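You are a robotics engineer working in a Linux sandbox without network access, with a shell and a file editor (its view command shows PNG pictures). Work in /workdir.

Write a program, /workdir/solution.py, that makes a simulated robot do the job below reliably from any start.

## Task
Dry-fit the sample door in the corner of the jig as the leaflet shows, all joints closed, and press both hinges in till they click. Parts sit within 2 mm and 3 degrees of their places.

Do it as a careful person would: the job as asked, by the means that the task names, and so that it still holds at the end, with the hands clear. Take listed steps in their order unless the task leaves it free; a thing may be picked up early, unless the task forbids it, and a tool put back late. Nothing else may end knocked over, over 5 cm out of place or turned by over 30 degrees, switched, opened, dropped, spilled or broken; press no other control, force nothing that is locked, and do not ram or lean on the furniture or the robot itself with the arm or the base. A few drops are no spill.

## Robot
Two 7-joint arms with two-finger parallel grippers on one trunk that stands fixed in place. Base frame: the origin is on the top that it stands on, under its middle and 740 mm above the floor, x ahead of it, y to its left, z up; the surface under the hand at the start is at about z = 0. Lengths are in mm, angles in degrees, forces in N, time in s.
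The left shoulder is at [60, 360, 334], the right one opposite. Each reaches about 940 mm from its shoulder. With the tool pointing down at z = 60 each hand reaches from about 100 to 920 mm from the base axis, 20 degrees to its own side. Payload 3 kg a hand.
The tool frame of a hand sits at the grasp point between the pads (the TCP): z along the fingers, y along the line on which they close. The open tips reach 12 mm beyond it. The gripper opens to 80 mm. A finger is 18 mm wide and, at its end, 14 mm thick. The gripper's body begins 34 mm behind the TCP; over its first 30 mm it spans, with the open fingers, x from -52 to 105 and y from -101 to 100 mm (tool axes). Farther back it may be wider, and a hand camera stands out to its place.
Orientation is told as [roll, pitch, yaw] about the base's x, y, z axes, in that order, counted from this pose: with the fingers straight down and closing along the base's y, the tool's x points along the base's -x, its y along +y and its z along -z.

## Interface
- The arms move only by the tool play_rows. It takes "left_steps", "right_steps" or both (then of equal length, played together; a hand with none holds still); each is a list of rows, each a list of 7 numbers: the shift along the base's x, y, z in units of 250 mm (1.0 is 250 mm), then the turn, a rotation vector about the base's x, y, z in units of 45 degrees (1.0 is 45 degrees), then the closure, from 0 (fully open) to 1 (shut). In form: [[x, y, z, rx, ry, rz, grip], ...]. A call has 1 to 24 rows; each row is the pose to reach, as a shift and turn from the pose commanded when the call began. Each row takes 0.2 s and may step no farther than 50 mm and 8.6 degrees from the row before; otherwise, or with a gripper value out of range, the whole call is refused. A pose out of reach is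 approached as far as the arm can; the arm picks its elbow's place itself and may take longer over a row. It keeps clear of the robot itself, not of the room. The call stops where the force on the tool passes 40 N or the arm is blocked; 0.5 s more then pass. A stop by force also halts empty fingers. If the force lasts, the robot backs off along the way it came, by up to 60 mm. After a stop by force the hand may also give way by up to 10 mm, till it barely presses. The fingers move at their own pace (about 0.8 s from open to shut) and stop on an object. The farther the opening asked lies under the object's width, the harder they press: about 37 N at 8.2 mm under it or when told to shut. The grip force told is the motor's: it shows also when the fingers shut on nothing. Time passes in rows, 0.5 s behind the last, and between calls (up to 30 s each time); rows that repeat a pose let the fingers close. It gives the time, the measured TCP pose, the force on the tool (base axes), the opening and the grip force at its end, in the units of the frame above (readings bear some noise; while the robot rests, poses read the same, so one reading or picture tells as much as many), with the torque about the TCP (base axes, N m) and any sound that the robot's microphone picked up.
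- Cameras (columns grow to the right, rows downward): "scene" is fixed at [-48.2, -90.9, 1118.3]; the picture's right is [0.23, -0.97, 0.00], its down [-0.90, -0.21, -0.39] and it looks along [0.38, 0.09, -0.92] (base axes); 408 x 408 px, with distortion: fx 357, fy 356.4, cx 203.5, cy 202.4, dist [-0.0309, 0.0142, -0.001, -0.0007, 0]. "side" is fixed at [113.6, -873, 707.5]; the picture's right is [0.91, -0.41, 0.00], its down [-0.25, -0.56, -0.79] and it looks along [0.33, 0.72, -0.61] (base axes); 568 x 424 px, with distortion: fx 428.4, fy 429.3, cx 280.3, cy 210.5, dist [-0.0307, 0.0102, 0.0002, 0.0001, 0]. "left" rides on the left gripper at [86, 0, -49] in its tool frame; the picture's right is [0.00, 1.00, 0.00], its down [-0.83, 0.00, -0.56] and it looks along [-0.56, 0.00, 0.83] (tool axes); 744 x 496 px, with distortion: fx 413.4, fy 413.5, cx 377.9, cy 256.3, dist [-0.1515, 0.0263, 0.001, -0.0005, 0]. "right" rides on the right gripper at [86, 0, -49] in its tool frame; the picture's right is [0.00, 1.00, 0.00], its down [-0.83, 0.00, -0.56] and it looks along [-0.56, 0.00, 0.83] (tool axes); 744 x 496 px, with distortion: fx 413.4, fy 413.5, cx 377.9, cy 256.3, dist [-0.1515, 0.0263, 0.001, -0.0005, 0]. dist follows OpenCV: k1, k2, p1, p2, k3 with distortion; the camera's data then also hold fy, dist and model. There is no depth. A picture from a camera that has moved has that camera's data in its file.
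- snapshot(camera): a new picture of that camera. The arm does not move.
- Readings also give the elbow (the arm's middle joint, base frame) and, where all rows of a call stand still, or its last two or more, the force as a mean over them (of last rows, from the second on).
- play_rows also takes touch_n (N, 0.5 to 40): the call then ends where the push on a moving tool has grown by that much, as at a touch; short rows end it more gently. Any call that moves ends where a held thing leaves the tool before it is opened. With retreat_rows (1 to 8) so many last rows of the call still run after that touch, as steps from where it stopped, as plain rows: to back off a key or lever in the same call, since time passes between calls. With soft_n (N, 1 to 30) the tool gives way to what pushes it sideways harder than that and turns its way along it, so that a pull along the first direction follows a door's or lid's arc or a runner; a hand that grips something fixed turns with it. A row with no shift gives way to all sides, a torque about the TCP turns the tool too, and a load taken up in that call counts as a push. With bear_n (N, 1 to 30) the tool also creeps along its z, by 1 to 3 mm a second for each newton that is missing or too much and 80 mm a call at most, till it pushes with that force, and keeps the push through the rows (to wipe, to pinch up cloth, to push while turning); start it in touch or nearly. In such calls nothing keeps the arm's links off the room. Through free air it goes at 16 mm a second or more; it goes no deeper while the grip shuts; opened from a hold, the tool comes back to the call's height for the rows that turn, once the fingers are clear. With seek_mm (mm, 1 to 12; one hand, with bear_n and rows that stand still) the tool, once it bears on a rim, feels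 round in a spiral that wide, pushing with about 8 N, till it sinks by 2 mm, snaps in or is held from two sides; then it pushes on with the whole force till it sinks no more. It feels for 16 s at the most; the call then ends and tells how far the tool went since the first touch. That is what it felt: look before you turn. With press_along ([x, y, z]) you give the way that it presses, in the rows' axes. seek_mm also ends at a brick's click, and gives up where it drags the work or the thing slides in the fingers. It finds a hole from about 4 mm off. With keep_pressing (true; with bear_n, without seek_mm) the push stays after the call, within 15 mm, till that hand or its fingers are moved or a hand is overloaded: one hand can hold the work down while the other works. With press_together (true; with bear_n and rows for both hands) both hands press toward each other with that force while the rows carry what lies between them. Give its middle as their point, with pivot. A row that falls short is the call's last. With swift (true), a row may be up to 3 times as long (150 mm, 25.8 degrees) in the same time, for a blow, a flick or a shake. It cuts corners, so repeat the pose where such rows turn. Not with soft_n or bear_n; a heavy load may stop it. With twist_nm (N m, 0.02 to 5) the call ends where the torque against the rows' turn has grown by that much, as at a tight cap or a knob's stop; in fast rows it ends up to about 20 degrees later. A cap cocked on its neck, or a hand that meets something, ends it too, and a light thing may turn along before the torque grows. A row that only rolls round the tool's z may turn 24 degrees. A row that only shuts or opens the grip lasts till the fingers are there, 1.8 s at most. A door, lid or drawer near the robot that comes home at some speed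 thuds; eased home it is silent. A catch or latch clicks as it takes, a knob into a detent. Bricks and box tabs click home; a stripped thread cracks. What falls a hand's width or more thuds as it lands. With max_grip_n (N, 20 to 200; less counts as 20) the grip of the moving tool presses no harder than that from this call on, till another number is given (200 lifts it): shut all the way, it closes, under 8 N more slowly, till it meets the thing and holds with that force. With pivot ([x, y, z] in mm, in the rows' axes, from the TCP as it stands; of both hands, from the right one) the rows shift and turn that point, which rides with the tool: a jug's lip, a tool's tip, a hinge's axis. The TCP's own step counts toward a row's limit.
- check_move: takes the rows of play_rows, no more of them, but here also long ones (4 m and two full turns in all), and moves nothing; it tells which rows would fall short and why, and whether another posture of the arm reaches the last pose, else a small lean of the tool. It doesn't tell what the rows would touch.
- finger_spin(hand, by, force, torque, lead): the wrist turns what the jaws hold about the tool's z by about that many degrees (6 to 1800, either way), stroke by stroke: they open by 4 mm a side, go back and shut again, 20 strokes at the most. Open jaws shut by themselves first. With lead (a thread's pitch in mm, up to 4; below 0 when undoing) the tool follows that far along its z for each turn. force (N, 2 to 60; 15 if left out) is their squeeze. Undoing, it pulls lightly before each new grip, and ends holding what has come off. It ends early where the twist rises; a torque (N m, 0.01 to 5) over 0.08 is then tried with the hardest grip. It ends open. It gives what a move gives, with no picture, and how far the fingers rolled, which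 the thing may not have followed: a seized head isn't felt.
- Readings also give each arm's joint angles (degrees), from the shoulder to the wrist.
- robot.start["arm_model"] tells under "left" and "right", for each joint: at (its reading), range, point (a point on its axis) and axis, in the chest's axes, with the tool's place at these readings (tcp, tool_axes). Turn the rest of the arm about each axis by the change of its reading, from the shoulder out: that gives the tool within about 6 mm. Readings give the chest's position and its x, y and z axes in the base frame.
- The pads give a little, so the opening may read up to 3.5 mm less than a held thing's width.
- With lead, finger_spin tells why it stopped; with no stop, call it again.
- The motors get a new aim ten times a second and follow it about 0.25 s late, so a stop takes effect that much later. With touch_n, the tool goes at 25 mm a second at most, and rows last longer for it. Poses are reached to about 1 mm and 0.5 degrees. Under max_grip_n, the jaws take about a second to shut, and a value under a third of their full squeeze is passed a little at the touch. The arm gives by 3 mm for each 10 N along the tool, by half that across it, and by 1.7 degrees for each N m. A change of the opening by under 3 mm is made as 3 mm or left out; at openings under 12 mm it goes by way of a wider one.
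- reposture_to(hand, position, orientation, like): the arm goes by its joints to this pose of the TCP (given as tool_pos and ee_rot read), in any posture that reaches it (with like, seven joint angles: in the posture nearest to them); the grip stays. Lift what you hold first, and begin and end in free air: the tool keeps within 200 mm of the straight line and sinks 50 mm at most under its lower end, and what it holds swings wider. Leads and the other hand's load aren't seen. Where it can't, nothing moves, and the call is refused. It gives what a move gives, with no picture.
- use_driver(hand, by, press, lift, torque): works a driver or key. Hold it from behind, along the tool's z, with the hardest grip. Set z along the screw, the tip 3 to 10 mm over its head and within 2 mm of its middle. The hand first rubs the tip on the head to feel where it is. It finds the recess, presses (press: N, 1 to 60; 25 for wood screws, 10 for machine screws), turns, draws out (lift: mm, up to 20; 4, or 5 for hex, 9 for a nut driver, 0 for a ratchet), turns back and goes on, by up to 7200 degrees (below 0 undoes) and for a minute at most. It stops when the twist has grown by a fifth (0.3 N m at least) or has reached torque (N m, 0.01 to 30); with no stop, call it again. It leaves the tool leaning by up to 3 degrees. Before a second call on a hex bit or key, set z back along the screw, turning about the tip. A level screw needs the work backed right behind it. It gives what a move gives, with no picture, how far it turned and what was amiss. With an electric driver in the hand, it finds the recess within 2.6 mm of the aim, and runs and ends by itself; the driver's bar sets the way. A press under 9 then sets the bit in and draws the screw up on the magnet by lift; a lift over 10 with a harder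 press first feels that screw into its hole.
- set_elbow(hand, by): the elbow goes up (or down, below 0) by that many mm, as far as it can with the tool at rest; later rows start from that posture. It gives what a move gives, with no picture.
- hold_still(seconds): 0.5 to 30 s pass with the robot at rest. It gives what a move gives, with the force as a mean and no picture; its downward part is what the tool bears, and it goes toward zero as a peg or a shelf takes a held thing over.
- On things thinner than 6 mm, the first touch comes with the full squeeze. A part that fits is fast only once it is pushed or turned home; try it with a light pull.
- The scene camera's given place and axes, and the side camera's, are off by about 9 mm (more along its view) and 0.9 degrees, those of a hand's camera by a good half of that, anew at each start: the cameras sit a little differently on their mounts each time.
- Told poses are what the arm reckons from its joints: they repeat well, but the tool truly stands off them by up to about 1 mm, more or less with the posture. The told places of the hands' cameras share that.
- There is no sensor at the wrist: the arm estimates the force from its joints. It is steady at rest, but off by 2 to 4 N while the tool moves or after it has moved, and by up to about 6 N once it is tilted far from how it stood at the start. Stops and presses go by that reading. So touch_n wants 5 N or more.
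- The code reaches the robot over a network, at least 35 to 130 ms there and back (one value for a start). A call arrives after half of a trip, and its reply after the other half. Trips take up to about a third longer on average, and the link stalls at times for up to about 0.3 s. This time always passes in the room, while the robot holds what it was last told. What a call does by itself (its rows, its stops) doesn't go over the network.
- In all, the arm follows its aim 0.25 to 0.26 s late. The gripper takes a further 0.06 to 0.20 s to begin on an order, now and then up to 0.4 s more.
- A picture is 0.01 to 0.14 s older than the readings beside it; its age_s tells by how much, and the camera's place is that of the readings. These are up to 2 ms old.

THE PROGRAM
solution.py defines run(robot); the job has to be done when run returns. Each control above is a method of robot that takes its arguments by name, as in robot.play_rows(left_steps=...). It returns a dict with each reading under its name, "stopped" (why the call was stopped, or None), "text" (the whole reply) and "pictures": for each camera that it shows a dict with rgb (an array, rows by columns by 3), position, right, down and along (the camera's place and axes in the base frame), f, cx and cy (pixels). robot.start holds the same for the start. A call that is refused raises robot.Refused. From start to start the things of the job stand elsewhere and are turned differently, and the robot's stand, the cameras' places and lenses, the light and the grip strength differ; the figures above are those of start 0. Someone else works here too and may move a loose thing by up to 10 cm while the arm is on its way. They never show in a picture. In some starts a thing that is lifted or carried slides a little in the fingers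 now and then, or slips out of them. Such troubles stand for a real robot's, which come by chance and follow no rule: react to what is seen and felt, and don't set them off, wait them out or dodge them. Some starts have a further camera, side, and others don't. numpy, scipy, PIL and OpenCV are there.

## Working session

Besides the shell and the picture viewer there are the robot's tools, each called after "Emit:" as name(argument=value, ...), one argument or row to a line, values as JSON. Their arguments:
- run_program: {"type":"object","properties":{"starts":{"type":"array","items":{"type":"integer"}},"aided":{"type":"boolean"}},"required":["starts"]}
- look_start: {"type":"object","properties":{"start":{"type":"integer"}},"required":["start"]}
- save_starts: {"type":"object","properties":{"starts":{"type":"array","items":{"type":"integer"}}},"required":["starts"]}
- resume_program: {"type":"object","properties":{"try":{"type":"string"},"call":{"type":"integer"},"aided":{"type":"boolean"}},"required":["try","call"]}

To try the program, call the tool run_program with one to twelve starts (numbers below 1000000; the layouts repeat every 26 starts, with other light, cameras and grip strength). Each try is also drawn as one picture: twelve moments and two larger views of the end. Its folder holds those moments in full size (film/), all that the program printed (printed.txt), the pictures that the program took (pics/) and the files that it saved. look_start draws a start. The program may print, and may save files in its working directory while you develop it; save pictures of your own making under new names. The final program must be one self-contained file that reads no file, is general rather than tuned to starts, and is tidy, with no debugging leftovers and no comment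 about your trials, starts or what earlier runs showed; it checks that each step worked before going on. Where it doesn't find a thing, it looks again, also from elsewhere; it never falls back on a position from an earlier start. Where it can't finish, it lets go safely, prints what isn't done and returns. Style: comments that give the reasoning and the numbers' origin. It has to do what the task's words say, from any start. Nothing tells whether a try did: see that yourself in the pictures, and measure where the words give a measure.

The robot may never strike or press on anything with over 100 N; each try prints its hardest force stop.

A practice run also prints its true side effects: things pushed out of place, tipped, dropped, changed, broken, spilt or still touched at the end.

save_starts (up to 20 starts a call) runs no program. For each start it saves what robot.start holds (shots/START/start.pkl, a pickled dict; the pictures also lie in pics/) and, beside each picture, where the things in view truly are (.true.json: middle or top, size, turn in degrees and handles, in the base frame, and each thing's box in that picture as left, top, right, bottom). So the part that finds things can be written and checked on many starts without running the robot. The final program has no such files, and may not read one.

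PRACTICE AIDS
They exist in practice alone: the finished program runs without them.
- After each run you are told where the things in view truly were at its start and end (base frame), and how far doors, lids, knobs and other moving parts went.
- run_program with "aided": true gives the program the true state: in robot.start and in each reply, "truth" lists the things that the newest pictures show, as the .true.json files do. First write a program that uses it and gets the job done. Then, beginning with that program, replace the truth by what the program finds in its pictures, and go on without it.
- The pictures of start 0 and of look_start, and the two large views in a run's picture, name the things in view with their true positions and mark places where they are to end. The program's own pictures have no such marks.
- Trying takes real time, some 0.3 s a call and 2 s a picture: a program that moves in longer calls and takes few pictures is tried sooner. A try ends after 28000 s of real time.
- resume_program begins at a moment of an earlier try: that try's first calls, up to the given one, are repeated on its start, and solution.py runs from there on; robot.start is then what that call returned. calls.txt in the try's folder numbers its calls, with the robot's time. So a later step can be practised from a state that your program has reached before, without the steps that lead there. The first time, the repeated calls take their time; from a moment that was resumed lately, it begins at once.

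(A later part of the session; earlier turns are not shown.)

```bash
cd /workdir && cat dev/p4_shop.py
```

```text
# ---------------------------------------------------------------------------------------------
# Looking around: the jig, the cameras' calibration and the whereabouts of the parts
# ---------------------------------------------------------------------------------------------

JIG_MIDDLE = vec(135, 160, JIG_TOP)
DOOR_CORNERS = corners((-10, -10, DOOR_TOP), (270, 320, DOOR_TOP))
JIG_CORNERS = corners((-22, -22, JIG_TOP), (284, 335, JIG_TOP))
AREA = vec(-280, -420), vec(440, 740)       # the clear table round the jig, in the jig's frame
BENCH_EDGE = -272.0                         # behind the table; its top is at 160, with tools on it
SURVEY = [(260, -170), (30, -170), (-90, 500), (170, 500)]
LOOK_FLOOR = DOOR_TOP + HINGE.thick + 6      # a hinge that has gone astray may stand on the door
FLOORS = 0, JIG_TOP, BATTEN_TOP, PANEL_TOP, DOOR_TOP        # what a dropped part may lie on
NEEDED = {BORED_STILE: 1, PLAIN_STILE: 1, RAIL: 2, SLAT: 4, HINGE: 2}


class Thing:
    """A part, and its poses in the jig's frame when first seen and when last seen or set down."""

    def __init__(self, kind, pose):
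        self.kind, self.home, self.pose = kind, pose, pose
        self.groove_known = kind not in (RAIL, PLAIN_STILE)     # bores lie away from the groove

    def distance(self, points):
        return self.kind.body.distance(self.pose.inverse()(points))


def patch(middle, half_x, half_y):
    return middle + corners((-half_x, -half_y, 0), (half_x, half_y, 0))


def on_jig(point):
    return JIG_BODIES[4].distance(vec(*point[:2], 5)) < 0


class Shop:
    """The two arms, what they have seen, and the looking that keeps this up to date."""

    def __init__(self, robot):
        self.robot, self.room = robot, Room()
        self.arms = [Arm(robot, name, self.room) for name in ("left", "right")]
        self.arms[0].other, self.arms[1].other = self.arms[::-1]
        self.busy = None                    # the arm at work; the other one is parked
        self.loose, self.fitted = [], []
        self.target = None                  # the part that is being fitted
        self.setbacks = 0                   # on the present part; each makes choices vary more
        self.whim = np.random.default_rng(0)

    def park(self, arm, floor=LOOK_FLOOR):
        """High up at the arm's own side, above anything that stands on the table."""
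        self.mark_hinges()
        arm.travel([arm.frame.inverse() * Pose((330, 600 * arm.side, 400), tool_axes(40 * arm.side))], floor)
        arm.parked = arm.joints

    def use(self, arm):
        if self.busy not in (None, arm):
            self.park(self.busy)
        self.busy = arm

    def choose(self, options, arms=None, further=None):
        """Of options (penalty, groups of poses, anything), the one that an arm does most easily,
        as (arm, option). The poses of a group are reached from one another by rows. `further` adds
        a cost of up to 20 that is slow to work out, so it is asked only of the best few."""
        self.mark_hinges()
        ranked, bound = [], np.inf
        penalties = [option[0] + self.whim.uniform(0, 2 * self.setbacks) for option in options]
        for penalty, option in sorted(zip(penalties, options), key=lambda pair: pair[0]):
            for arm in arms or self.arms:
                cost = penalty + (1.5 if self.busy not in (None, arm) else 0.0)
                for poses in option[1]:
                    # A stretched arm gives way more, and reaches across the other one's place.
                    cost += max(0, np.linalg.norm((arm.frame(poses[0].p) - arm.shoulder)[:2]) - 520) / 70
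                    cost += arm.cost(poses) if cost < bound else np.inf
                if cost < bound:
                    ranked.append((cost, arm, option))
                    bound = min(bound, cost + (20 if further else 0))
        best, least = None, np.inf
        for cost, arm, option in sorted(ranked, key=lambda item: item[0])[:30]:
            cost += min(further(arm, option), 20) if further and cost < least else 0
            if cost < least:
                best, least = (arm, option), cost
        if best is None:
            raise OutOfReach("no arm reaches there")
        return best

    # -- taking pictures ----------------------------------------------------------------------

    def snap(self, arm):
        return View(self.robot.snapshot(camera=arm.name)["pictures"][arm.name], arm)

    def look(self, points, eyes, arms=None, floor=LOOK_FLOOR):
        """A picture of `points` from one of the places `eyes`; the earlier ones are preferred."""
        options = []
        for (rank, eye), yaw, pitch in itertools.product(enumerate(eyes), range(0, 360, 30), (0, 16, 32)):
            axes = tool_axes(yaw, pitch)
            x, y, z = ((points - eye) @ axes @ CAMERA_AXES).T
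            # 1 is the picture's border, or the row where the fingers begin.
            off = max(np.abs(x / z).max() / 0.9, np.abs(y / z + 0.14).max() / 0.47)
            tool = Pose(eye - axes @ CAMERA_AT, axes)
            if z.min() > 0 and off < 1.5 and tool(FINGER_TIPS)[:, 2].min() > min(floor, LOOK_FLOOR):
                options.append((0.8 * min(rank, 1) + off ** 2 + 15 * max(0, off - 1), [[tool]]))
        arm, (_, (poses,)) = self.choose(options, arms)
        self.use(arm)
        arm.travel(poses, floor)
        return self.snap(arm)

    def look_down(self, points, height, arms=None, floor=LOOK_FLOOR):
        middle = points.mean(0)
        eyes = [vec(*middle[:2], 0) + vec(x, y, 1) * height
                for x, y in ((0, 0), (0.3, 0), (-0.3, 0), (0, 0.3), (0, -0.3))]
        return self.look(points, eyes, arms, floor)

    def others(self, thing):
        return [other for other in self.loose + self.fitted if other is not thing]

    def covers(self, but=None):
        """Bodies that may hide edges: the jig's and those of the fitted parts."""
        return ([(Pose.flat(0, 0, 0, 0), body) for body in JIG_BODIES[2:4]]
                + [(thing.pose, thing.kind.body) for thing in self.fitted if thing is not but])

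    def anchor(self, view, thing=None):
        """Re-seat a picture on the jig that it shows: this takes the arm's own error of up to a
        millimetre out of what is measured in it."""
        covers = self.covers()[2:] + ([(thing.pose, thing.kind.body)] if thing else [])
        fit = Fit(JIG, Pose.flat(0, 0, 0, 0), [view], (2, 2, 0, 0, 0, 0.5), covers, (4, 3, 2, 2))
        if fit.share > 0.6:
            view.told = fit.pose.inverse() * view.told

    # -- getting ready ------------------------------------------------------------------------

    def jig_in(self, views, low, high, yaw):
        (score, pose), = Plan(views, low, high, 4.0).search(JIG, Pose.flat(0, 0, 0, 0), yaw + np.arange(-30, 31, 3), 1)
        return pose if score > 0.25 else None

    def find_jig(self):
        """The jig's rough pose in the base frame: from the fixed camera, or else by the hands."""
        views = [View(self.robot.snapshot(camera="scene")["pictures"]["scene"])]
        for y in (200, -200, 550, -550, None):
            jig = self.jig_in(views, (-50, -1000), (900, 1000), 180)
            if jig:
                return jig
            if y:
                views.append(self.look_down(patch(vec(380, y, 0), 150, 250), 480, floor=340))
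        raise Trouble("the jig is nowhere to be seen")

    def mark_room(self, frame, foot, half_width):
        """Tell the arms about the leaflet, whose struts stand 80 mm in from its sides, and to keep
        above whatever is beyond the clear area."""
        card, face = Pose((0, 0, 0), turn(0, LEAFLET_SLOPE)), (turn(0, LEAFLET_SLOPE) @ UP, (0, -3, 0))
        self.room.set_box("card", frame * foot * card, (-half_width, -3, -7), (half_width, 302, 3))
        self.room.set_box("struts", frame * foot, (80 - half_width, -3, 0), (half_width - 80, 180, 270), [face])
        self.room.set_box("bench", frame, (-900, -900, 0), (BENCH_EDGE, 1500, 165))
        self.room.set_box("tools", frame, (-900, -900, 0), (BENCH_EDGE - 50, 1500, 330))
        self.room.set_box("beside", frame, (-900, AREA[1][1], 0), (200, 1500, 270))

    def close_view(self, arm, jig, yaw, aside):
        """A picture of the jig with the hand turned by `yaw`, aimed `aside` mm off the middle, or as
        near to that as the arm gets."""
        options = []
        for less, height in itertools.product((1, 0.8, 0.6), (190, 240)):
            axes = tool_axes(180 + yaw * less)
            eye = jig(JIG_MIDDLE + (0, aside * less, 0)) - axes @ CAMERA_AXES[:, 2] * height / CAMERA_AXES[2, 2]
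            options.append((10 * (1 - less) + height / 200, [[Pose(eye - axes @ CAMERA_AT, axes)]]))
        _, (_, (poses,)) = self.choose(options, [arm])
        arm.travel(poses, 110)
        return self.snap(arm)

    def calibrate(self, arm):
        """A hand camera sits up to 15 mm and a degree off its told place. Two views side by side tell
        the jig's turn from the camera's; more with the hand turned different ways then tell the
        jig's place from the camera's."""
        overview = self.look_down(JIG_CORNERS, 340, [arm])
        jig = self.jig_in([overview], (-130, -130), (400, 450), 0)
        if jig is None:
            raise Trouble(f"the {arm.name} camera does not see the jig")
        both = dict(reaches=(24, 14, 8, 4, 2, 2), mount=arm.mount)
        fit = Fit(JIG, jig, [overview], **both)
        views = [self.close_view(arm, fit.pose, 0, aside) for aside in (140, -140)]
        fit = Fit(JIG, fit.pose, views, (0, 0, 0, 0, 0, 10), **both)
        for yaw in (-65, -120, 65, 120):
            try:
                views.append(self.close_view(arm, fit.pose, yaw, 0))
            except Trouble:
                continue
            fit = Fit(JIG, fit.pose, views, (20, 20, 0, 0, 0, 0), **both)
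        if len(views) < 5 or fit.share < 0.7:
            raise Trouble(f"the {arm.name} camera could not be calibrated")
        arm.shift_frame(fit.pose)

    def find_leaflet(self):
        points = corners((-50, -110, 0), (-170, 420, 240))[[0, 2, 5, 7]]
        view = self.look(points, [vec(x, 155, 380) for x in (130, 60, 200)])
        rest = Pose((0, 0, 0), turn(0, LEAFLET_SLOPE))
        (_, pose), = Plan([view], (-320, -220), (20, 530), 4.0).search(LEAFLET, rest, range(78, 103, 2), 1)
        fit = Fit(LEAFLET, pose, [view], covers=self.covers())
        if fit.share > 0.5 and fit.slack < 1.5:
            self.mark_room(view.arm.frame, fit.pose * rest.inverse(), 213)

    def get_ready(self):
        for arm in self.arms:
            arm.move(arm.aim.shifted(UP * max(1, 400 - arm.aim.p[2])), 40)
            arm.parked = arm.joints
        for arm in self.arms:
            self.park(arm, 340)
        jig = self.find_jig()
        # Until the leaflet has been seen, a broad strip behind the back fence is kept clear.
        self.mark_room(jig, Pose.flat(-10, 160, 0, 90), 300)
        for arm in self.arms:
            arm.shift_frame(jig)
        for arm in list(self.arms):
            for attempt in range(3):
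                try:
                    self.calibrate(arm)
                    break
                except Trouble:
                    arm.mount[:] = 0
            else:
                self.arms.remove(arm)       # the jig is out of this arm's reach
        if not self.arms:
            raise Trouble("neither hand camera could be calibrated")
        self.mark_room(self.arms[0].frame, Pose.flat(-40, 157, 0, 90), 270)
        self.find_leaflet()

    # -- finding parts ------------------------------------------------------------------------

    def bore_side(self, pose, views):
        """+1 or -1 if a stile has bores on that side of its middle line, 0 if it is plain."""
        spots = {side: pose([(x + dx, 18 * side, 0) for x in (-90, 90) for dx in (-5, 0, 5)]) for side in (1, -1)}
        plain = pose([(x, 0, 0) for x in range(-140, 141, 10)])
        view = max(views, key=lambda view: view.sees(view.project(plain)).sum() - abs(view.camera.p[2]) / 1e3)
        for side, points in spots.items():
            points = points[view.sees(view.project(points))]
            if len(points) and np.median(view.warmth(points)) > np.median(view.warmth(plain)) + 0.25:
                return side
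        return 0

    def footing(self, kind, pose, floor, things):
        """How well the jig and `things` would hold a part at the height `floor`: 1 if it lies squarely
        on them, less if it would lean, 0 if it would float. One picture alone does not tell a near
        thing from a far one well."""
        points = pose([kind.middle + (x * kind.length, 0, z * kind.thick) for x in np.linspace(-0.4, 0.4, 17)
                       for z in ((0,) if kind is not HINGE or pose.R[2, 2] > 0.9 else (-0.35, 0.4))])
        tops = [(body, body.top) for body in JIG_BODIES]
        tops += [(thing, thing.pose.p[2]) for thing in things if thing.kind is not HINGE]
        under = np.max([top * (body.distance(points * (1, 1, 0) + UP * (top - 1)) < 0) for body, top in tops], 0)
        under = np.maximum(under, kind.laid_out_on * (floor > 0))
        bears = np.abs(under - floor) < 3
        if bears.any() and under.max() < floor + 3:
            if np.linalg.norm((points[bears].mean(0) - points.mean(0))[:2]) < 0.15 * kind.length:
                return 1.0
        return 0.6 * (under.min() - 3 < floor < under.max() + 3)

    def sightings(self, kind, plan, floors, known):
        """Likely poses of a kind of part that lies on one of the heights `floors`, best first,
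        leaving out the places of the things `known`."""
        yaws = range(0, 360, 6) if kind is HINGE else range(0, 180, 3)
        found, covers = [], self.covers()
        for rest, floor in itertools.product(kind.rests, floors):
            for score, pose in plan.search(kind.shape, rest.shifted(UP * floor), yaws, 8):
                footing = self.footing(kind, pose, floor, known)
                if score < 0.2 or not footing:
                    continue
                if kind is HINGE:           # it is small, so views from afar only blur the verdict
                    view = max(plan.views, key=lambda view: len(kind.shape.samples(pose, view, covers))
                               / np.linalg.norm(view.camera.p - pose.p))
                    fit = best_fit(kind.shape, around(pose, 2, 2), [view], covers=covers, reaches=(4, 3, 2))
                else:
                    fit = Fit(kind.shape, pose, plan.views, covers=covers, reaches=(6, 4, 2))
                found.append((score * footing * fit.worth, fit.pose))
        things = []                         # a board is worth about 1, a hinge 0.4, chance edges 0.15
        for worth, pose in sorted(found, key=lambda item: -item[0]):
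            side = self.bore_side(pose, plan.views) if kind in (BORED_STILE, PLAIN_STILE) else 0
            if (worth > 0.15 and bool(side) == (kind is BORED_STILE)
                    and all(other.distance(pose(kind.middle)) > 3 for other in known + things)):
                things.append(Thing(kind, pose * Pose.flat(0, 0, 0, 180 * (side < 0))))
        return things

    def survey(self, height=380):
        """Look over the whole table, and list the loose parts afresh."""
        views = []
        for x, y in SURVEY:
            try:
                views.append(self.look_down(patch(vec(x, y, 0), 120, 220), height))
            except Trouble:
                continue
        self.loose = []
        plan = Plan(views, *AREA, 2.5)
        for kind, count in NEEDED.items():
            count -= sum(thing.kind is kind for thing in self.fitted)
            if count:
                self.loose += self.sightings(kind, plan, [kind.laid_out_on], self.loose + self.fitted)[:count]

    def mark_hinges(self):
        """Hinges are the only parts tall enough to be in the way of a hand."""
        for name in ("target", *range(NEEDED[HINGE])):
            self.room.solids.pop(name, None)
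        for k, thing in enumerate(thing for thing in self.loose + self.fitted if thing.kind is HINGE):
            self.room.set_box("target" if thing is self.target else k, self.arms[0].frame * thing.pose,
                              HINGE.low, HINGE.high)

    def possible(self, thing, pose):
        """Whether a pose keeps a thing out of the table, the jig and the fitted parts."""
        bodies = JIG_BODIES + [other for other in self.fitted if other is not thing]
        return thing.kind.lowest(pose) > -3 and all(body.distance(pose(thing.kind.core)).min() > -1 for body in bodies)

    def measure(self, thing, views, partly=False):
        """Fit a thing near its known pose; True, and the pose is kept, if it is really there.
        It is taken to rest as before unless another height or tilt fits clearly better. A picture
        that shows it only `partly` can confirm its pose, but not move it far."""
        kind, covers = thing.kind, self.covers(thing)
        level = best_fit(kind.shape, around(thing.pose, 4, 12 if kind is HINGE else 4), views, ON_TABLE, covers)
        best, pose = level, level.pose
        if level.worth < 1.1:
            roll = 5 if kind is HINGE or len(views) > 1 else 0.5
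            free = Fit(kind.shape, pose, views, (10, 10, 10, roll, 5, 5), covers, axes=pose.R)
            if free.worth > level.worth + 0.1 and free.share > 0.62 and self.possible(thing, free.pose):
                best = free
                if np.abs(free.pose(kind.corners) - pose(kind.corners))[:, 2].max() > 4.8:
                    pose = free.pose
        # Metal shows its edges less well; an upright hinge's flange all but hides its cup.
        share, worst = (0.78, 0.45) if kind is not HINGE else (0.47, 0.25 if pose.R[2, 2] < 0.9 else -1)
        pinned = level.slack < 1.6 or partly and np.linalg.norm(pose.p - thing.pose.p) < 6
        seen = best.share > share and best.worst > worst and pinned and self.possible(thing, pose)
        if not seen and not partly and kind is not HINGE and level.share > 0.3:
            # A dropped board may lean on something. That is believed only if nearly every edge agrees.
            guesses = [level.pose * Pose((x, 0, 0), turn(0, roll)) for roll in (0, 25, -25) for x in (-4, 4)]
            leaning = best_fit(kind.shape, guesses, views, (10, 10, 10, 10, 5, 5), covers, axes=level.pose.R)
            pose = leaning.pose
            seen = leaning.worth > 1.1 and leaning.slack < 2.5 and self.possible(thing, pose)
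        if seen:
            thing.pose = pose
        return seen

    def look_at(self, thing):
        points = thing.pose(thing.kind.corners)
        middle = points.mean(0)
        height = 195 if thing.kind is HINGE else 260
        view = self.look_down(points + (JIG_MIDDLE - middle) * (0.3, 0.3, 0) * on_jig(middle), height)
        if on_jig(middle):
            self.anchor(view, thing)
        return view

    def observe(self, thing):
        """Bring a thing's pose up to date, searching for it if it is not where it was."""
        if not self.measure(thing, [self.look_at(thing)]):
            self.search(thing)
        if not thing.groove_known:
            self.find_groove(thing)

    def search(self, thing):
        """Look for a thing that was moved or dropped: round its last place, then further out."""
        last, kind = thing.pose, thing.kind
        height = 400 + self.whim.uniform(-60, 40) * bool(self.setbacks)
        for x, y in [last.p[:2], JIG_MIDDLE[:2], *SURVEY]:
            try:
                view = self.look_down(patch(vec(x, y, 0), 150, 220), height)
            except Trouble:
                continue
            plan = Plan([view], np.maximum(AREA[0], (x - 300, y - 340)), np.minimum(AREA[1], (x + 300, y + 340)), 2.5)
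            for found in self.sightings(kind, plan, FLOORS, self.others(thing))[:3]:
                try:
                    close = self.look_at(found)
                except Trouble:
                    continue
                if self.measure(found, [close]) or self.measure(found, [view, close]):
                    thing.pose = found.pose
                    if not found.groove_known:      # from above it looks the same either way round
                        turned = wrap(found.pose.yaw - last.yaw)
                        thing.pose = found.pose * Pose.flat(0, 0, 0, 180 * (abs(turned) > 90))
                        thing.groove_known &= np.linalg.norm(found.pose.p - last.p) < 15
                    return
        raise Trouble(f"a {kind.name} is nowhere to be seen")

    def shows_groove(self, thing, side):
        """Look at one long side of a board at a slant. A groove is a band of bare wood between two
        painted ones, warmer than both by 0.25 or more. None if that side is not to be seen."""
        face = side * thing.kind.width / 2
        bands = vec(*[[(x, face, z) for x in range(-60, 61, 5)] for z in (-3, -10.5, -16)])
        eyes = [thing.pose((x, face + side * out, out * 1.2)) for out in (105, 160) for x in (0, 50, -50, 100, -100)]
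        try:
            view = self.look(thing.pose(bands[0]), eyes, floor=DOOR_TOP + 10)
        except Trouble:
            return None
        seen = Thing(thing.kind, thing.pose)
        if not self.measure(seen, [view], partly=True):
            return None
        points = seen.pose(bands)
        shown = view.sees(view.project(points)).all(0)
        for place, body in self.covers(thing) + [(t.pose, t.kind.body) for t in self.loose if t is not thing]:
            shown &= ~body.hides(place.inverse()(points[2]), place.inverse()(view.camera.p), 0)
        if shown.sum() < 8:
            return None
        upper, middle, lower = np.median(view.warmth(points[:, shown] + UP * vec(-2, 0, 2)[:, None, None, None]), 2).T
        return (middle - np.maximum(upper, lower)).max() > 0.15

    def find_groove(self, thing):
        """Turn a board's frame so that -y is its grooved side. Only a groove that was seen settles
        this; a plain side gives a guess, which is checked once the board lies on the jig."""
        guess = -1
        for side in sorted((-1, 1), key=lambda side: -side * thing.pose.R[0, 1]):
            grooved = self.shows_groove(thing, side)
            if grooved is not None:
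                guess = side if grooved else -side
            if grooved:
                thing.groove_known = True
                break
        thing.pose = thing.pose * Pose.flat(0, 0, 0, 90 + 90 * guess)
```

```bash
cd /workdir && sed -n 1,340p dev/p5_job.py
```

```text
# ---------------------------------------------------------------------------------------------
# The job
# ---------------------------------------------------------------------------------------------

HOVER = 75.0                # above a grip: the camera then sees a board's sides and one end
CARRY_FLOOR = DOOR_TOP + 14                 # what is carried stays above this
TOUCH = 9.0                 # N; safely over the 2 to 6 N by which the force reading drifts
HARDEST_PRESS = 32.0        # N; a push fit needs up to 25 N, and the robot stops itself at 40 N
ATTEMPTS = 8                # looks at one part before the whole door is looked at again
PATIENCE = 12               # setbacks on one part before the job is given up
ROUNDS = 70                 # looks at the whole door; eleven do if nothing goes wrong
NEAR, NEAR_ENOUGH = 0.8, 1.4                # mm aimed for and mm accepted, of the 2 mm allowed
SHALLOW = 4.6               # fingers that hold the frame no deeper than this pass over the slats
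PANEL_MIDDLE = vec(128.5, 152.5, PANEL_TOP)


class Step:
    """One part of the leaflet's sequence. `place` is its pose in the finished door. It is laid
    down at the offset `way[0]` from there and slid along the further offsets. An offset below zero
    lies beyond a stop: the arm gives 1.5 mm for 10 N, so the joint is closed with about 10 N."""

    def __init__(self, name, kind, x, y, yaw, way):
        self.name, self.kind, self.way = name, kind, np.array(way, float)
        self.place = Pose.flat(x, y, PANEL_TOP if kind is SLAT else DOOR_TOP, yaw)

    def at(self, offset):
        return self.place.shifted((*offset, 0))

    def error(self, pose):
        """Offset (x, y, z) of a pose from the place, and its turn in degrees."""
        return pose.p - self.place.p, wrap(pose.yaw - self.place.yaw, 180 if self.kind is SLAT else 360)

    def off(self, pose, limit):
        """Whether a pose is off by over `limit` along x and along y. Where a fence or a groove's
        bottom stops the part, a little beyond is the camera's error. A slat that stands a little
        proud is left to the second rail."""
        offset, yaw = self.error(pose)
        stopped = (self.way[-1] < 0) | (self.kind is SLAT)
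        off = (offset[:2] > (limit, 2.5 if self.kind is SLAT else limit)) | (offset[:2] < -np.maximum(limit, 2 * stopped))
        off[0] |= abs(yaw) > limit or abs(offset[2]) > 1.5
        return off

    def in_line(self, pose):
        """Whether a part lies so that it may be caught in a joint. Along its length it may have been
        shoved by a hand's width."""
        offset, yaw = self.error(pose)
        furthest = self.way[0] + 12 + 95 * np.abs(self.place.R[:2, 0])
        return (offset[:2] > -12).all() and (offset[:2] < furthest).all() and abs(wrap(yaw, 180)) < 10

    def under_way(self, pose):
        """Whether a part lies where it can be slid home from. The last slat may have tipped over
        the battens' ends."""
        offset, yaw = self.error(pose)
        return self.in_line(pose) and (offset > (-3, -3, -5)).all() and offset[2] < 2.5 and abs(yaw) < 8


# The door is 257 by 305 mm, with the 40 mm slats centred in it. The grooves are a good millimetre
# deeper than the slats need, so the slats and the second rail are set by measure and not against a
# stop. Slats are laid a finger's thickness apart; the last one must still touch the battens.
STEPS = ([Step("bored stile", BORED_STILE, 28.5, 152.5, 90, [(4.5, 14), (1, 4), (-1.5, -1.5)]),
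          Step("first rail", RAIL, 128.5, 28.5, 180, [(23, 12), (14, -0.3), (-1.5, -1.2)])]
         + [Step(f"slat {k + 1}", SLAT, 68.6 + 40.15 * k, 152.4, 90, [(gap, 20), (gap, 0)])
            for k, gap in enumerate((27, 23, 23, 19.5))]
         + [Step("second rail", RAIL, 128.5, 276.5, 0, [(23, 25), (13, 17), (0.4, 17), (0.4, 0), (-1.2, 0)]),
            Step("plain stile", PLAIN_STILE, 228.5, 152.5, -90, [(29, 12), (16, -0.3), (-2, -1.2)])])


def hover(pose):
    return above(pose, HOVER)


def load_of(thing, grip):
    """Points of a held thing, in tool axes. It may swivel between the pads, so it is taken to reach
    as far as it would with 20 degrees either way; soon after that it meets the hand's body."""
    outline = grip.inverse()(thing.kind.outline)
    return np.vstack([outline @ turn(1, swivel) for swivel in (-20, 20)])


def lifted(pose, load):
    return above(pose, max(40, CARRY_FLOOR + 8 - pose(with_tips(load))[:, 2].min()))


def pinch(x, depth, yaw, pitch):
    """A grip across a board, in the board's frame, with the tips `depth` under its top face."""
    lowest = TIP * math.cos(math.radians(pitch)) + FINGER_WIDTH / 2 * abs(math.sin(math.radians(pitch)))
    return Pose((x, 0, lowest - depth), tool_axes(yaw, pitch))


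def tipped(thing):
    return thing.pose.R[2, 2] < math.cos(math.radians(4))


def arm_way(hinge):
    """The heading in which a lying hinge's arm points."""
    return math.degrees(math.atan2(hinge.R[1, 2], hinge.R[0, 2]))


def lying_grip(hinge, along, heading, pitch, lowest):
    """A grip on a lying hinge's arm, `along` mm from the flange, in the hinge's frame. The heading
    counts from the way the arm points; the TCP stays `lowest` above the floor."""
    point = hinge((0, ARM_MIDDLE, along))
    point[2] = max(point[2], HINGE.lowest(hinge) + lowest)
    return hinge.inverse() * Pose(point, tool_axes(arm_way(hinge) + heading, pitch))


def tilted_grip(hinge):
    """The hand leans over the arm's tip by 47 degrees: its body then just clears the floor."""
    return lying_grip(hinge, ARM_TOP - 13, 0, 47, 18)


def wing_grip(hinge, side, heading, pitch):
    """A grip on a lying hinge from a dowel's end to the flange's face, clear of the cup. The
    hand's long side then lies along the hinge, which suits one that lies close by the leaflet."""
    point = hinge((28.5 * side, -3, -3.3))
    point[2] = HINGE.lowest(hinge) + 15 + abs(pitch) / 12
    return hinge.inverse() * Pose(point, tool_axes(arm_way(hinge) + heading, pitch))


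def upright_grip(heading, pitch):
    """From above. At the heading 90 the camera sees the flange and, past it, the bores."""
    return Pose((0, ARM_MIDDLE, ARM_TOP - 13), tool_axes(heading, pitch))


class Joiner(Shop):
    """Puts the door together. Each part is looked at, the action that its state calls for is
    done, and it is looked at again, until it lies in its place."""

    def __init__(self, robot):
        super().__init__(robot)
        self.held = None                    # the thing in the busy hand, and the grip on it
        self.bumps = []                     # where the fingers met something unknown on this part
        self.closed = False                 # whether the last look showed every joint closed

    @property
    def boards(self):
        return [thing for thing in self.fitted if thing.kind is not HINGE]

    # -- gripping -----------------------------------------------------------------------------

    def finger_room(self, thing, tool, width):
        """How far each finger may open beyond `width` and still be as far off the neighbours;
        0 if it would come down on one, or on the table."""
        for spare in (4, 3, 2.2, 1.6):
            points = tool([(x, side * (width / 2 + y), TIP - z) for side in (1, -1) for x in (-9, 0, 9)
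                           for y in np.linspace(2, FINGER_THICK + 2 * spare, 4) for z in (0, 5, 10)])
            if min(points[:, 2].min(), *(body.distance(points).min() for body in self.others(thing) + JIG_BODIES)) > 0:
                return spare
        return 0

    def grip_option(self, thing, grip, width, penalty, goal, askew=0):
        """An option for `choose`: gripping a thing across `width` and bringing it to the pose
        `goal`. Jaws that come `askew` turn the thing to themselves as they shut."""
        tool = Pose(thing.pose(grip.p), turn(2, askew) @ thing.pose.R @ grip.R)
        span = width
        if thing.kind is HINGE:
            span = 16 + (width + 24 * abs(math.sin(math.radians(askew)))) / math.cos(math.radians(askew))
        spare = self.finger_room(thing, tool, span)
        penalty += (4 - spare) ** 2 + 6 * sum(np.linalg.norm(tool.p - bump) < 19 for bump in self.bumps)
        return (penalty, [[hover(pose), pose] for pose in (tool, goal * grip)],
                thing.pose.inverse() * tool, grip, width, span + 2 * max(spare, 1.5))

    def close_on(self, arm, thing, grip, width, opening):
        """Take a last look from just above a thing, come down to a grip with the jaws at `opening`,
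        shut them and check the width held. The tips feel their way from above its top."""
        arm.set_gap(FULL_GAP)
        if not self.measure(thing, [self.snap(arm)], partly=True):
            raise Trouble(f"the {thing.kind.name} is not where it was")
        tool = thing.pose * grip
        arm.closure = 1 - opening / FULL_GAP
        top = max(DOOR_TOP, thing.pose(thing.kind.corners)[:, 2].max())
        arm.go(above(tool, max(20, top + 5 + TIP - tool.p[2])), settle=1)
        if arm.move(tool, 10, touch_n=TOUCH):
            self.bumps.append(tool.p)
            raise Trouble("the fingers met something on their way down")
        arm.set_gap(0)
        if not width - 6 < arm.gap < width + 2:
            raise Trouble("the grip missed")

    def take(self, thing, options):
        """Grip a thing in the best of some ways. The posture is chosen with the way to its goal in
        mind. Returns the arm, the grip and where the hand is to bring it."""
        def way_on(arm, option):
            _, ((over, tool), (_, put)), _, grip, _, _ = option
            load = load_of(thing, grip)
            start, end = max(over, lifted(tool, load), key=lambda pose: pose.p[2]), lifted(put, load)
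            return arm.glide(start, end, arm.choices([start, tool]), arm.choices([end, put]), CARRY_FLOOR, load)

        arm, option = self.choose(options, further=lambda arm, option: way_on(arm, option)[0])
        _, (poses, (_, put)), approach, grip, width, opening = option
        _, chain = way_on(arm, option)
        self.use(arm)
        arm.travel(poses, like=None if chain is None else chain[0])
        self.close_on(arm, thing, approach, width, opening)
        return arm, grip, put

    def carry(self, arm, thing, grip, put):
        """Lift what the hand grips and bring it over `put`: gliding low if the arm can, so that it
        does not fall far if it slips, and else by any free way."""
        load, self.held = load_of(thing, grip), (thing, grip)
        arm.go(lifted(arm.aim, load), 12)
        poses = [lifted(put, load), put, hover(put)]
        _, chain = arm.glide(arm.aim, poses[0], (np.zeros(1), arm.joints[None]), arm.choices(poses), CARRY_FLOOR, load)
        if chain is None or not arm.follow(chain[1:], CARRY_FLOOR - 4, load):
            arm.travel(poses, CARRY_FLOOR, load)
        if arm.gap < 5:
            raise Trouble(f"the {thing.kind.name} has slipped out")

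    def set_down(self, arm, put, press):
        """Lower what is held till it lies. It may have slid down in the fingers by some mm."""
        arm.go(above(put, 20), 12)
        if not arm.move(above(put, 6), 4, touch_n=TOUCH):
            arm.move(above(put, -press), 1.5, touch_n=TOUCH)
        if arm.pose.p[2] > put.p[2] + 8:
            raise Trouble("something is in the way where a part is to be set down")

    def let_go(self, arm, spare):
        self.held = None
        arm.set_gap(min(FULL_GAP, arm.gap + 1 + 2 * spare))
        arm.go(above(arm.aim, 12), 12)
        arm.go(above(arm.aim, HOVER - 12), 35)

    def recover(self):
        """After a setback: put down what is still held, right where it is, and rise clear."""
        self.setbacks += 1
        arm = self.busy
        if self.held:
            thing, grip = self.held
            arm.set_gap(0)                  # if it has slipped out, the fingers may still be closing
            if arm.gap > 5 and arm.force[2] < TOUCH:
                lowest = (arm.pose * grip.inverse())(thing.kind.corners)[:, 2].min()
                arm.move(above(arm.aim, -lowest - 3), 3, touch_n=TOUCH)
            thing.pose, self.held = arm.pose * grip.inverse(), None
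        if arm.closure > 0.99 and arm.gap > 2:
            arm.set_gap(min(FULL_GAP, arm.gap + 6))
        arm.move(above(arm.aim, max(5, LOOK_FLOOR + TIP + 5 - arm.aim.p[2])), 20)

    # -- boards -------------------------------------------------------------------------------

    def draw_out(self, arm, thing, step):
        """If the gripped part lies in or near its place, open its joints the way they close."""
        offset = step.error(thing.pose)[0][:2]
        if step.in_line(thing.pose):
            for stop in step.way[::-1]:
                arm.move(arm.aim.shifted((*np.maximum(0, stop - offset), 0)), 3, touch_n=20)
                offset = np.maximum(offset, stop)

    def drag_cost(self, thing, shift):
        """How poor a shift along the table is as a way to make a board easy to grip. It should meet
        nothing, and end with room at its sides, well inside the table and away from the shoulders."""
        kind, frame = thing.kind, self.arms[0].frame
        rim, goal = thing.pose(kind.shape.points - UP * kind.thick / 3), thing.pose.shifted(shift)
        swept = np.vstack([rim + shift * share for share in np.linspace(0.1, 1, 10)])
        cost = np.linalg.norm(shift) / 50 + 10 * (not self.finger_room(thing, goal * pinch(0, 5, 0, 0), kind.width + 10))
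        for body in self.others(thing) + JIG_BODIES:
            if body.distance(swept).min() < min(0, body.distance(rim).min()) - 1:
                cost += 8 if body in self.loose else 30
        before, during = (self.room.distance(frame(points), True).min() for points in (rim, swept))
        cost += 30 * (during < min(10, before)) + np.abs(goal.p[:2] - np.clip(goal.p[:2], *WELL_INSIDE)).sum() / 30
        return cost + sum(max(0, 260 - np.linalg.norm((frame(goal.p) - arm.shoulder)[:2])) for arm in self.arms) / 10

    def drag(self, thing):
        """Where there is no room to grip a board, the shut fingers bear on its top with some 15 N
        and slide it out. The stroke is brisk: on a slow one they creep over the paint."""
        shifts = [turn(2, way)[:, 0] * far for way in range(0, 360, 30) for far in (30, 60, 100, 150)]
        shifts = sorted(((self.drag_cost(thing, shift), shift) for shift in shifts), key=lambda pair: pair[0])[:16]
        options = []
        for x, heading, pitch in itertools.product((0, -0.2, 0.2, -0.4, 0.4), range(0, 360, 30), (0, 20, 40, 55)):
            start = thing.pose * pinch(x * thing.kind.length, 0, heading, pitch)
            if any(np.isfinite(arm.cost([start])) for arm in self.arms):
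                options += [(cost + abs(x) * 12 + pitch / 15,
                             [[above(start, 30), start, start.shifted(shift), above(start.shifted(shift), 30)]])
                            for cost, shift in shifts]
        arm, (_, (poses,)) = self.choose(options)
        _, start, end, _ = poses
        self.use(arm)
        arm.travel(poses)
        arm.closure = 1.0
        arm.go(above(start, 12), settle=3)
        if not arm.move(above(start, -12), 1.5, touch_n=TOUCH):
            raise Trouble(f"the {thing.kind.name} is not under the fingers")
        arm.move(above(arm.aim, -4), 2)
        arm.move(arm.aim.shifted(end.p - start.p), 14)
        thing.pose = thing.pose.shifted((arm.pose.p - start.p) * (1, 1, 0))
        arm.go(above(arm.aim, 34), 20)

    def board_options(self, thing, step, goals):
        """Grips on a board for which the fingers have room, with the poses `goals` to bring it to.
        The frame's parts are held by their top 8 mm, so that the fingers clear fence and battens.
        A board that is held off its middle tends to swivel, but one right under a shoulder is
        reached only near an end."""
        kind, options = thing.kind, []
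        for goal, x, yaw, pitch in itertools.product(goals, (0, -15, 15, -30, 30, -45, 45, -60, 60, -80, 80),
                                                     (0, 180), (0, 12, -10, 18, 24, 34, -20)):
            if kind is not SLAT:
                depth = SHALLOW if step.in_line(thing.pose) else 8
            elif x * goal.R[1, 0] > 70:     # here and near the middle, the fingers miss rest and battens
                x, depth = math.copysign(87, x), 8.5
            else:
                depth = 8.5 if abs(x) <= 15 else 5
            spot = thing.pose((x, 0, 0))
            grip = pinch(x, min(depth, spot[2] - JIG_TOP * on_jig(spot) - 1), yaw, pitch)
            if abs(x) < kind.length / 2 - 10 and self.finger_room(thing, thing.pose * grip, kind.width):
                penalty = abs(pitch) / 5 + min(abs(x) / 12, 4) + abs(x) / 60 + 3 * (depth < 8)
                options.append(self.grip_option(thing, grip, kind.width, penalty, goal))
        return options

    def move_board(self, thing, step, goal, flips):
        """Carry a board to a pose, either way round if it `flips`, and set it down without letting go."""
        goals = [goal * Pose.flat(0, 0, 0, 180 * k) for k in range(1 + flips)]
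        try:
            arm, grip, put = self.take(thing, self.board_options(thing, step, goals))
        except OutOfReach:
            self.drag(thing)
            raise Trouble(f"the {thing.kind.name} had to be dragged out first") from None
        self.draw_out(arm, thing, step)
        self.loosen(thing)
        self.carry(arm, thing, grip, put)
        self.set_down(arm, put, 0.5)
        return arm, grip

    def lay(self, thing, step):
        """Bring a board to the jig. A slat goes on into the rail's groove before it is let go, since
        the last one would tip off the battens' ends."""
        arm, grip = self.move_board(thing, step, step.at(step.way[0]), step.kind is SLAT)
        if step.kind is SLAT:
            arm.move(arm.aim.shifted((*(step.way[1] - step.way[0]), 0)), 3, touch_n=TOUCH)
        laid = arm.pose * grip.inverse()
        thing.pose = Pose.flat(*laid.p[:2], step.place.p[2], laid.yaw)
        self.let_go(arm, 1.5 if step.kind is SLAT else 2.2)

    def take_out(self, thing, step):
        """Undo a step: draw the part out the way it went in, and put it back where it was found."""
        arm, grip = self.move_board(thing, step, thing.home, True)
        thing.pose = Pose.flat(*thing.home.p, (arm.pose * grip.inverse()).yaw)
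        self.let_go(arm, 2.2)

    def slide(self, thing, step, trim):
        """Slide a part of the frame home. If it is out by more than a little, a joint may have jammed,
        so it is drawn open first."""
```

```bash
cd /workdir && sed -n 341,660p dev/p5_job.py
```

```text
        options = [self.grip_option(thing, pinch(x, SHALLOW, yaw, pitch), thing.kind.width,
                                    abs(pitch) / 3 + (x / 15) ** 2, step.place)
                   for x, yaw, pitch in itertools.product((0, -20, 20, -45, 45), (0, 180), (0, 12, 24))]
        arm, (_, (poses, _), _, grip, width, opening) = self.choose(options)
        self.use(arm)
        arm.travel(poses)
        self.close_on(arm, thing, grip, width, opening)
        offset = step.error(thing.pose)[0][:2]
        for stop in step.way[-2:0:-1] if offset.max() > 2.5 else ():
            if (offset < stop - 1).any():
                offset = np.maximum(offset, stop)
                arm.move(step.at(offset) * grip, 3, touch_n=20)
        for stop in step.way[1:-1]:
            if (offset > stop + 1).any():
                offset = np.minimum(offset, stop)
                arm.move(step.at(offset + trim) * grip, 4, touch_n=20)
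        arm.move(step.at(step.way[-1] + trim) * grip, 3, settle=2, touch_n=20)
        thing.pose = step.at(np.maximum(0, (arm.pose * grip.inverse()).p - step.place.p)[:2])
        self.let_go(arm, 2.2)

    def push(self, thing, step, axis, trim):
        """Push a slat or stile toward the back fence (axis 0) or the side fence (axis 1) with the
        fingers' edges. Along its side they are spread, which squares it. At a slat's end they are
        shut, and keep 7 mm off its middle: the first slat lies partly under the stile's lip."""
        offset, yaw = step.error(thing.pose)
        back = np.eye(3)[axis]
        half = (thing.kind.width, thing.kind.length)[axis] / 2 + FINGER_WIDTH / 2
        end = step.place.p + back * (half + trim[axis]) + ((offset[0] + 7) * axis, 0, 0)
        end[2] = TIP + (JIG_TOP + 2.5 if tipped(thing) else BATTEN_TOP - 1.5)
        run = back * (max(0, offset[axis]) + 6 + 0.8 * abs(yaw))
        options = []
        for heading in (180 + 90 * axis, 90 * axis):
            tool = Pose(end, tool_axes(heading))
            options.append((float(heading < 180), [[hover(tool.shifted(run)), tool.shifted(run), tool, hover(tool)]]))
        arm, (_, (poses,)) = self.choose(options)
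        _, start, tool, _ = poses
        self.use(arm)
        arm.travel(poses)
        arm.closure = 1 - (50, 0)[axis] / FULL_GAP
        arm.go(above(start, 22), settle=2)
        if arm.move(start, 10, touch_n=TOUCH):
            raise Trouble("the fingers met something on their way down")
        arm.move(tool, 3, settle=1, touch_n=15)
        offset[axis] = max(0, (arm.pose.p - end) @ back)
        thing.pose = step.at(offset[:2])
        arm.go(arm.aim.shifted(back * 4))
        arm.go(hover(arm.aim), 35)

    def fit_board(self, thing, step):
        trim, aimed, nudges = np.zeros(2), np.zeros(2, bool), 0
        for _ in range(ATTEMPTS):
            self.observe(thing)
            offset = step.error(thing.pose)[0][:2]
            off = step.off(thing.pose, NEAR if nudges < 3 else NEAR_ENOUGH)
            if not off.any():
                return
            if (aimed & (offset > 2.5)).any():
                thing.groove_known &= step.kind in (BORED_STILE, SLAT)
                raise Trouble(f"the {step.name} has jammed")
            # What is left after a slide or push is the arm's own error; the next one allows for it.
            trim -= 0.7 * offset * (aimed & off & (offset > -2.5))
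            aimed[:] = False
            if not step.under_way(thing.pose):
                self.lay(thing, step)
                continue
            if step.kind is SLAT:
                axis = int(offset[1] > 2.5 and not (tipped(thing) and offset[0] > 2.5))
                self.push(thing, step, axis, trim)
                aimed[axis] = True
            else:
                self.slide(thing, step, trim)
                aimed[:] = True
            nudges += 1
        raise Trouble(f"the {step.name} could not be fitted")

    # -- keeping the door together ------------------------------------------------------------

    def loosen(self, thing):
        if thing in self.fitted:
            self.fitted.remove(thing)
            self.loose.append(thing)

    def locate(self, thing, step, view, covers):
        """Whether a picture of the door shows a fitted part in its place, or else shoved along its
        joints; its pose is then kept. Only the edges that no other part touches can be judged. An
        inner slat is not tried sideways, since its beads look like edges."""
        askew = itertools.product((0, 9), (0, 9, -9))
        if step.kind is SLAT:
            outermost = not any(later.kind is SLAT for later in self.boards[STEPS.index(step) + 1:])
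            askew = [(x, 0) for x in (0, 9, 18, 27) if outermost or x == 0]
        best, most = None, 1.5
        for (x, yaw), y in itertools.product(askew, range(0, 100, 9)):
            fit = Fit(step.kind.shape, step.at((x, y)) * Pose.flat(0, 0, 0, yaw), [view], (5, 5, 0, 0, 0, 2), covers)
            if step.error(fit.pose)[0].min() < -3:
                continue
            if x == y == yaw == 0 and all(fit.shares > 0.35):
                best = fit
                break
            if fit.hits.sum() - 0.6 * fit.shown.sum() > most:
                best, most = fit, fit.hits.sum() - 0.6 * fit.shown.sum()
        if best:
            thing.pose = best.pose
        return bool(best)

    def review(self):
        """Look at the door so far. If a part has been knocked out of it, those that came later are
        taken out too, so that the work can go on from there in the leaflet's order."""
        begun, boards = [], self.boards
        if self.target:
            self.observe(self.target)
            begun = [(self.target.pose, self.target.kind.body)]
            if self.target.kind is not HINGE and on_jig(self.target.pose.p):
                boards.append(self.target)
        view = self.look_down(DOOR_CORNERS, 300)
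        self.anchor(view, self.target)
        for k, (thing, step) in enumerate(zip(self.boards, STEPS)):
            if not self.locate(thing, step, view, self.covers(thing) + begun):
                self.search(thing)
            if not step.under_way(thing.pose):
                for later in list(zip(boards, STEPS))[:k:-1]:
                    self.take_out(*later)
                self.loosen(thing)
                self.target = thing
                return

    def open_joint(self, limit):
        """The part to bear on if a joint has opened by over `limit`, as (thing, step, axis), or None.
        Toward the back fence, the outermost stile or slat drives all the others before it. Gaps of
        up to 4 mm in an unfinished frame are closed by the steps to come; a finished one holds its
        slats and the rails' ends."""
        parts = list(zip(self.boards, STEPS))
        finished = len(parts) == len(STEPS)
        parts = [(thing, step) for thing, step in parts if not (finished and step.kind is SLAT)]
        for thing, step in parts:
            if step.off(thing.pose, limit if finished else 4)[1]:
                return thing, step, 1
        parts = [(thing, step) for thing, step in parts if step.kind is not RAIL]
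        if any(step.off(thing.pose, limit if finished else 4)[0] for thing, step in parts):
            return *parts[-1], 0
        return None

    def close_up(self, thing, step, axis):
        if step.kind in (BORED_STILE, SLAT):        # hinges or neighbours leave no room for a grip
            self.push(thing, step, axis, np.minimum(step.way[-1], 0))
        else:
            self.slide(thing, step, np.zeros(2))

    # -- hinges -------------------------------------------------------------------------------

    def staging_options(self, thing):
        hinge, options = thing.pose, []
        self.mark_hinges()
        if hinge.R[2, 2] > 0.9:
            place = Pose(PANEL_MIDDLE + UP * CUP_DEPTH, turn(2, 90))
            return [self.grip_option(thing, upright_grip(heading, pitch), ARM_WIDTH, abs(pitch) / 10, place)
                    for heading, pitch in itertools.product(range(0, 360, 90), (0, 15, -15, 30))]
        # With its arm toward the first hinge, the second has to lie further off for the next grip.
        for way, off in ((90, 0), (-90, 28 * (len(self.fitted) > len(STEPS)))):
            place = Pose(PANEL_MIDDLE + (off, -0.6 * way, hinge.p[2] - HINGE.lowest(hinge)),
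                         turn(2, way - arm_way(hinge)) @ hinge.R)
            tilted = place * tilted_grip(place)
            later = min(15, *(arm.cost([hover(tilted), tilted]) for arm in self.arms))
            for heading, askew, pitch in itertools.product((0, 180), (0, -15, 15, -30, 30, -42, 42), (0, 20, -10, 35, 47)):
                grip = lying_grip(hinge, 44 + abs(askew) / 6, heading, pitch, 15 + abs(pitch) / 14)
                options.append(self.grip_option(thing, grip, ARM_WIDTH, later + abs(askew) / 6 + abs(pitch) / 10,
                                                place, askew))
            for side, heading, pitch in itertools.product((1, -1), (90, 270), (0, 20)):
                options.append(self.grip_option(thing, wing_grip(hinge, side, heading, pitch), 15,
                                                later + 4 + pitch / 5, place))
        return options

    def stage(self, thing):
        """Bring a hinge from wherever it is to the middle of the door's panel. There is room there
        for the next grip, which there may not be beside the leaflet."""
        arm, grip, put = self.take(thing, self.staging_options(thing))
        self.carry(arm, thing, grip, put)
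        self.set_down(arm, put, 1.5)
        thing.pose = put * grip.inverse()
        self.let_go(arm, 12)

    def stand_up(self, thing):
        """Turn a staged hinge upright and stand it on a rail. The hand ends leaning the other
        way by 60 degrees, camera down, so the camera has to hang beyond the door's edge."""
        side, options = np.sign(thing.pose.R[2, 1]), []
        for x, (y, yaw), askew in itertools.product((150, 110), ((280, 0), (25, 180)), (0, -25, 25)):
            stand = Pose.flat(x, y, DOOR_TOP + CUP_DEPTH, yaw + askew + 90 - 90 * side)
            options.append(self.grip_option(thing, tilted_grip(thing.pose), ARM_WIDTH, abs(askew) / 12, stand))
        arm, grip, put = self.take(thing, options)
        self.carry(arm, thing, grip, put)
        self.set_down(arm, put, 1)
        thing.pose = put * grip.inverse()
        self.let_go(arm, 14)

    def line_up(self, arm, grip, seat):
        """Where the hand has to be for the held hinge to sit in its bores, from one picture that
        shows both. The hinge may have slid or swivelled between the pads."""
        view = self.snap(arm)
        guesses = [arm.pose * Pose((x, 0, z), np.eye(3)) * grip.inverse() for z in (0, 5, 10) for x in (0, -3, 3)]
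        held = best_fit(HINGE_SHAPE, guesses, [view], (5, 1, 5, 0.5, 3, 0.5), reaches=(14, 8, 5, 3), axes=arm.pose.R)
        bores = Fit(BORES, seat, [view], (3, 3, 0, 0, 0, 1), [(held.pose, body) for body in HINGE_BODIES])
        if held.share < 0.58 or bores.share < 0.7:
            raise Trouble("the hinge and its bores are not clearly seen")
        return bores.pose * held.pose.inverse() * arm.pose

    def insert(self, arm, put):
        """Lower a hinge into its bores. They are 0.7 mm wider than it is, so where it meets their
        rim it is tried that far to each side; feeling round under load would drag the door."""
        for aside in ((0, 0), (0.7, 0), (-0.7, 0), (0, 0.7), (0, -0.7)):
            over = put.shifted((*aside, CUP_DEPTH + 2.5))
            arm.go(over, 6, settle=1)
            arm.go(over.shifted((over.p - arm.pose.p) * (1, 1, 0)), settle=1)
            arm.move(above(arm.aim, -CUP_DEPTH), 1.5, touch_n=TOUCH)
            if arm.pose.p[2] < put.p[2] + 6:
                return
        raise Trouble("the hinge does not enter its bores")

    def press_in(self, thing, seat):
        """Take an upright hinge from above, put it into its bores unless it is there already, and
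        bear on it about 4 N harder at a time. True once it has clicked."""
        options = [self.grip_option(thing, upright_grip(90, pitch), ARM_WIDTH, abs(pitch) / 2, seat)
                   for pitch in (0, -10, 10, 20)]
        arm, grip, put = self.take(thing, options)
        arm.clicked = False
        if np.linalg.norm(thing.pose.p - seat.p) > 6:
            self.carry(arm, thing, grip, put)
            arm.go(above(put, 28), 12)
            self.insert(arm, self.line_up(arm, grip, seat))
        thing.pose = seat
        for _ in range(20):
            if arm.clicked or arm.force[2] > HARDEST_PRESS or arm.move(above(arm.aim, -2), settle=1):
                break
        arm.move(arm.pose, 3, settle=1)     # unwinds the arm, which would else flick the door
        self.let_go(arm, 8)
        return arm.clicked

    def fit_hinge(self, thing, seat):
        for _ in range(ATTEMPTS):
            self.observe(thing)
            hinge = thing.pose
            try:
                if hinge.R[2, 2] > 0.9:
                    if self.press_in(thing, seat):
                        return
                elif abs(hinge.R[1, 2]) > 0.85 and (np.abs(hinge((0, 0, 55)) - PANEL_MIDDLE)[:2] < (36, 25)).all():
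                    self.stand_up(thing)
                else:
                    self.stage(thing)
            except OutOfReach:
                self.setbacks += 1
                self.stage(thing)
        raise Trouble("a hinge could not be pressed in")

    # -- the whole ----------------------------------------------------------------------------

    def next_loose(self, kind):
        """The next part of a kind. Boards are taken from the far side, so that those close to a
        shoulder have room round them in their turn; hinges from the side away from the leaflet."""
        for height in (380, 300, 440, None):
            things = [thing for thing in self.loose if thing.kind is kind]
            if things:
                return min(things, key=lambda thing: -thing.pose((0, 0, 30))[1] if kind is HINGE else thing.pose.p[0])
            if height:
                self.survey(height)
        raise Trouble(f"no {kind.name} is to be seen")

    def fit_next(self):
        count = len(self.boards)
        thing = self.target = self.target or self.next_loose(STEPS[count].kind if count < len(STEPS) else HINGE)
        if thing.kind is HINGE:
            self.fit_hinge(thing, self.boards[0].pose * SEATS[len(self.fitted) - count])
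        else:
            self.fit_board(thing, STEPS[count])
        self.loose.remove(thing)
        self.fitted.append(thing)
        self.target, self.setbacks, self.bumps = None, 0, []

    def build(self):
        """Look at the door and do the first thing that it lacks, until it lacks nothing. A gap
        that will not close is given up by and by, so that it does not hold up the hinges."""
        self.get_ready()
        closings = 0
        for _ in range(ROUNDS):
            try:
                if self.fitted:
                    self.review()
                joint = self.open_joint(min(1 + 0.15 * closings, 1.8))
                if joint and closings < 7:
                    closings += 1
                    self.close_up(*joint)
                elif len(self.fitted) < sum(NEEDED.values()):
                    self.fit_next()
                    closings = 0
                else:
                    self.closed = not joint
                    return
            except Trouble:
                if self.setbacks >= PATIENCE:
                    raise
                self.recover()

    def stand_back(self):
        """Put down whatever is held, and take the hand away from the work."""
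        if self.busy:
            self.recover()
            self.park(self.busy)


def run(robot):
    joiner = Joiner(robot)
    for part in (joiner.build, joiner.stand_back):
        try:
            part()
        except Trouble as trouble:
            print(f"Stopped: {trouble}.")
    boards = len(joiner.boards)
    to_do = [step.name for step in STEPS[boards:]] + ["first hinge", "second hinge"][len(joiner.fitted) - boards:]
    to_do += [] if joiner.closed else ["a last look that shows all joints closed"]
    print("Not done: " + ", ".join(to_do) if to_do else "The door is closed and both hinges have clicked in.")
```

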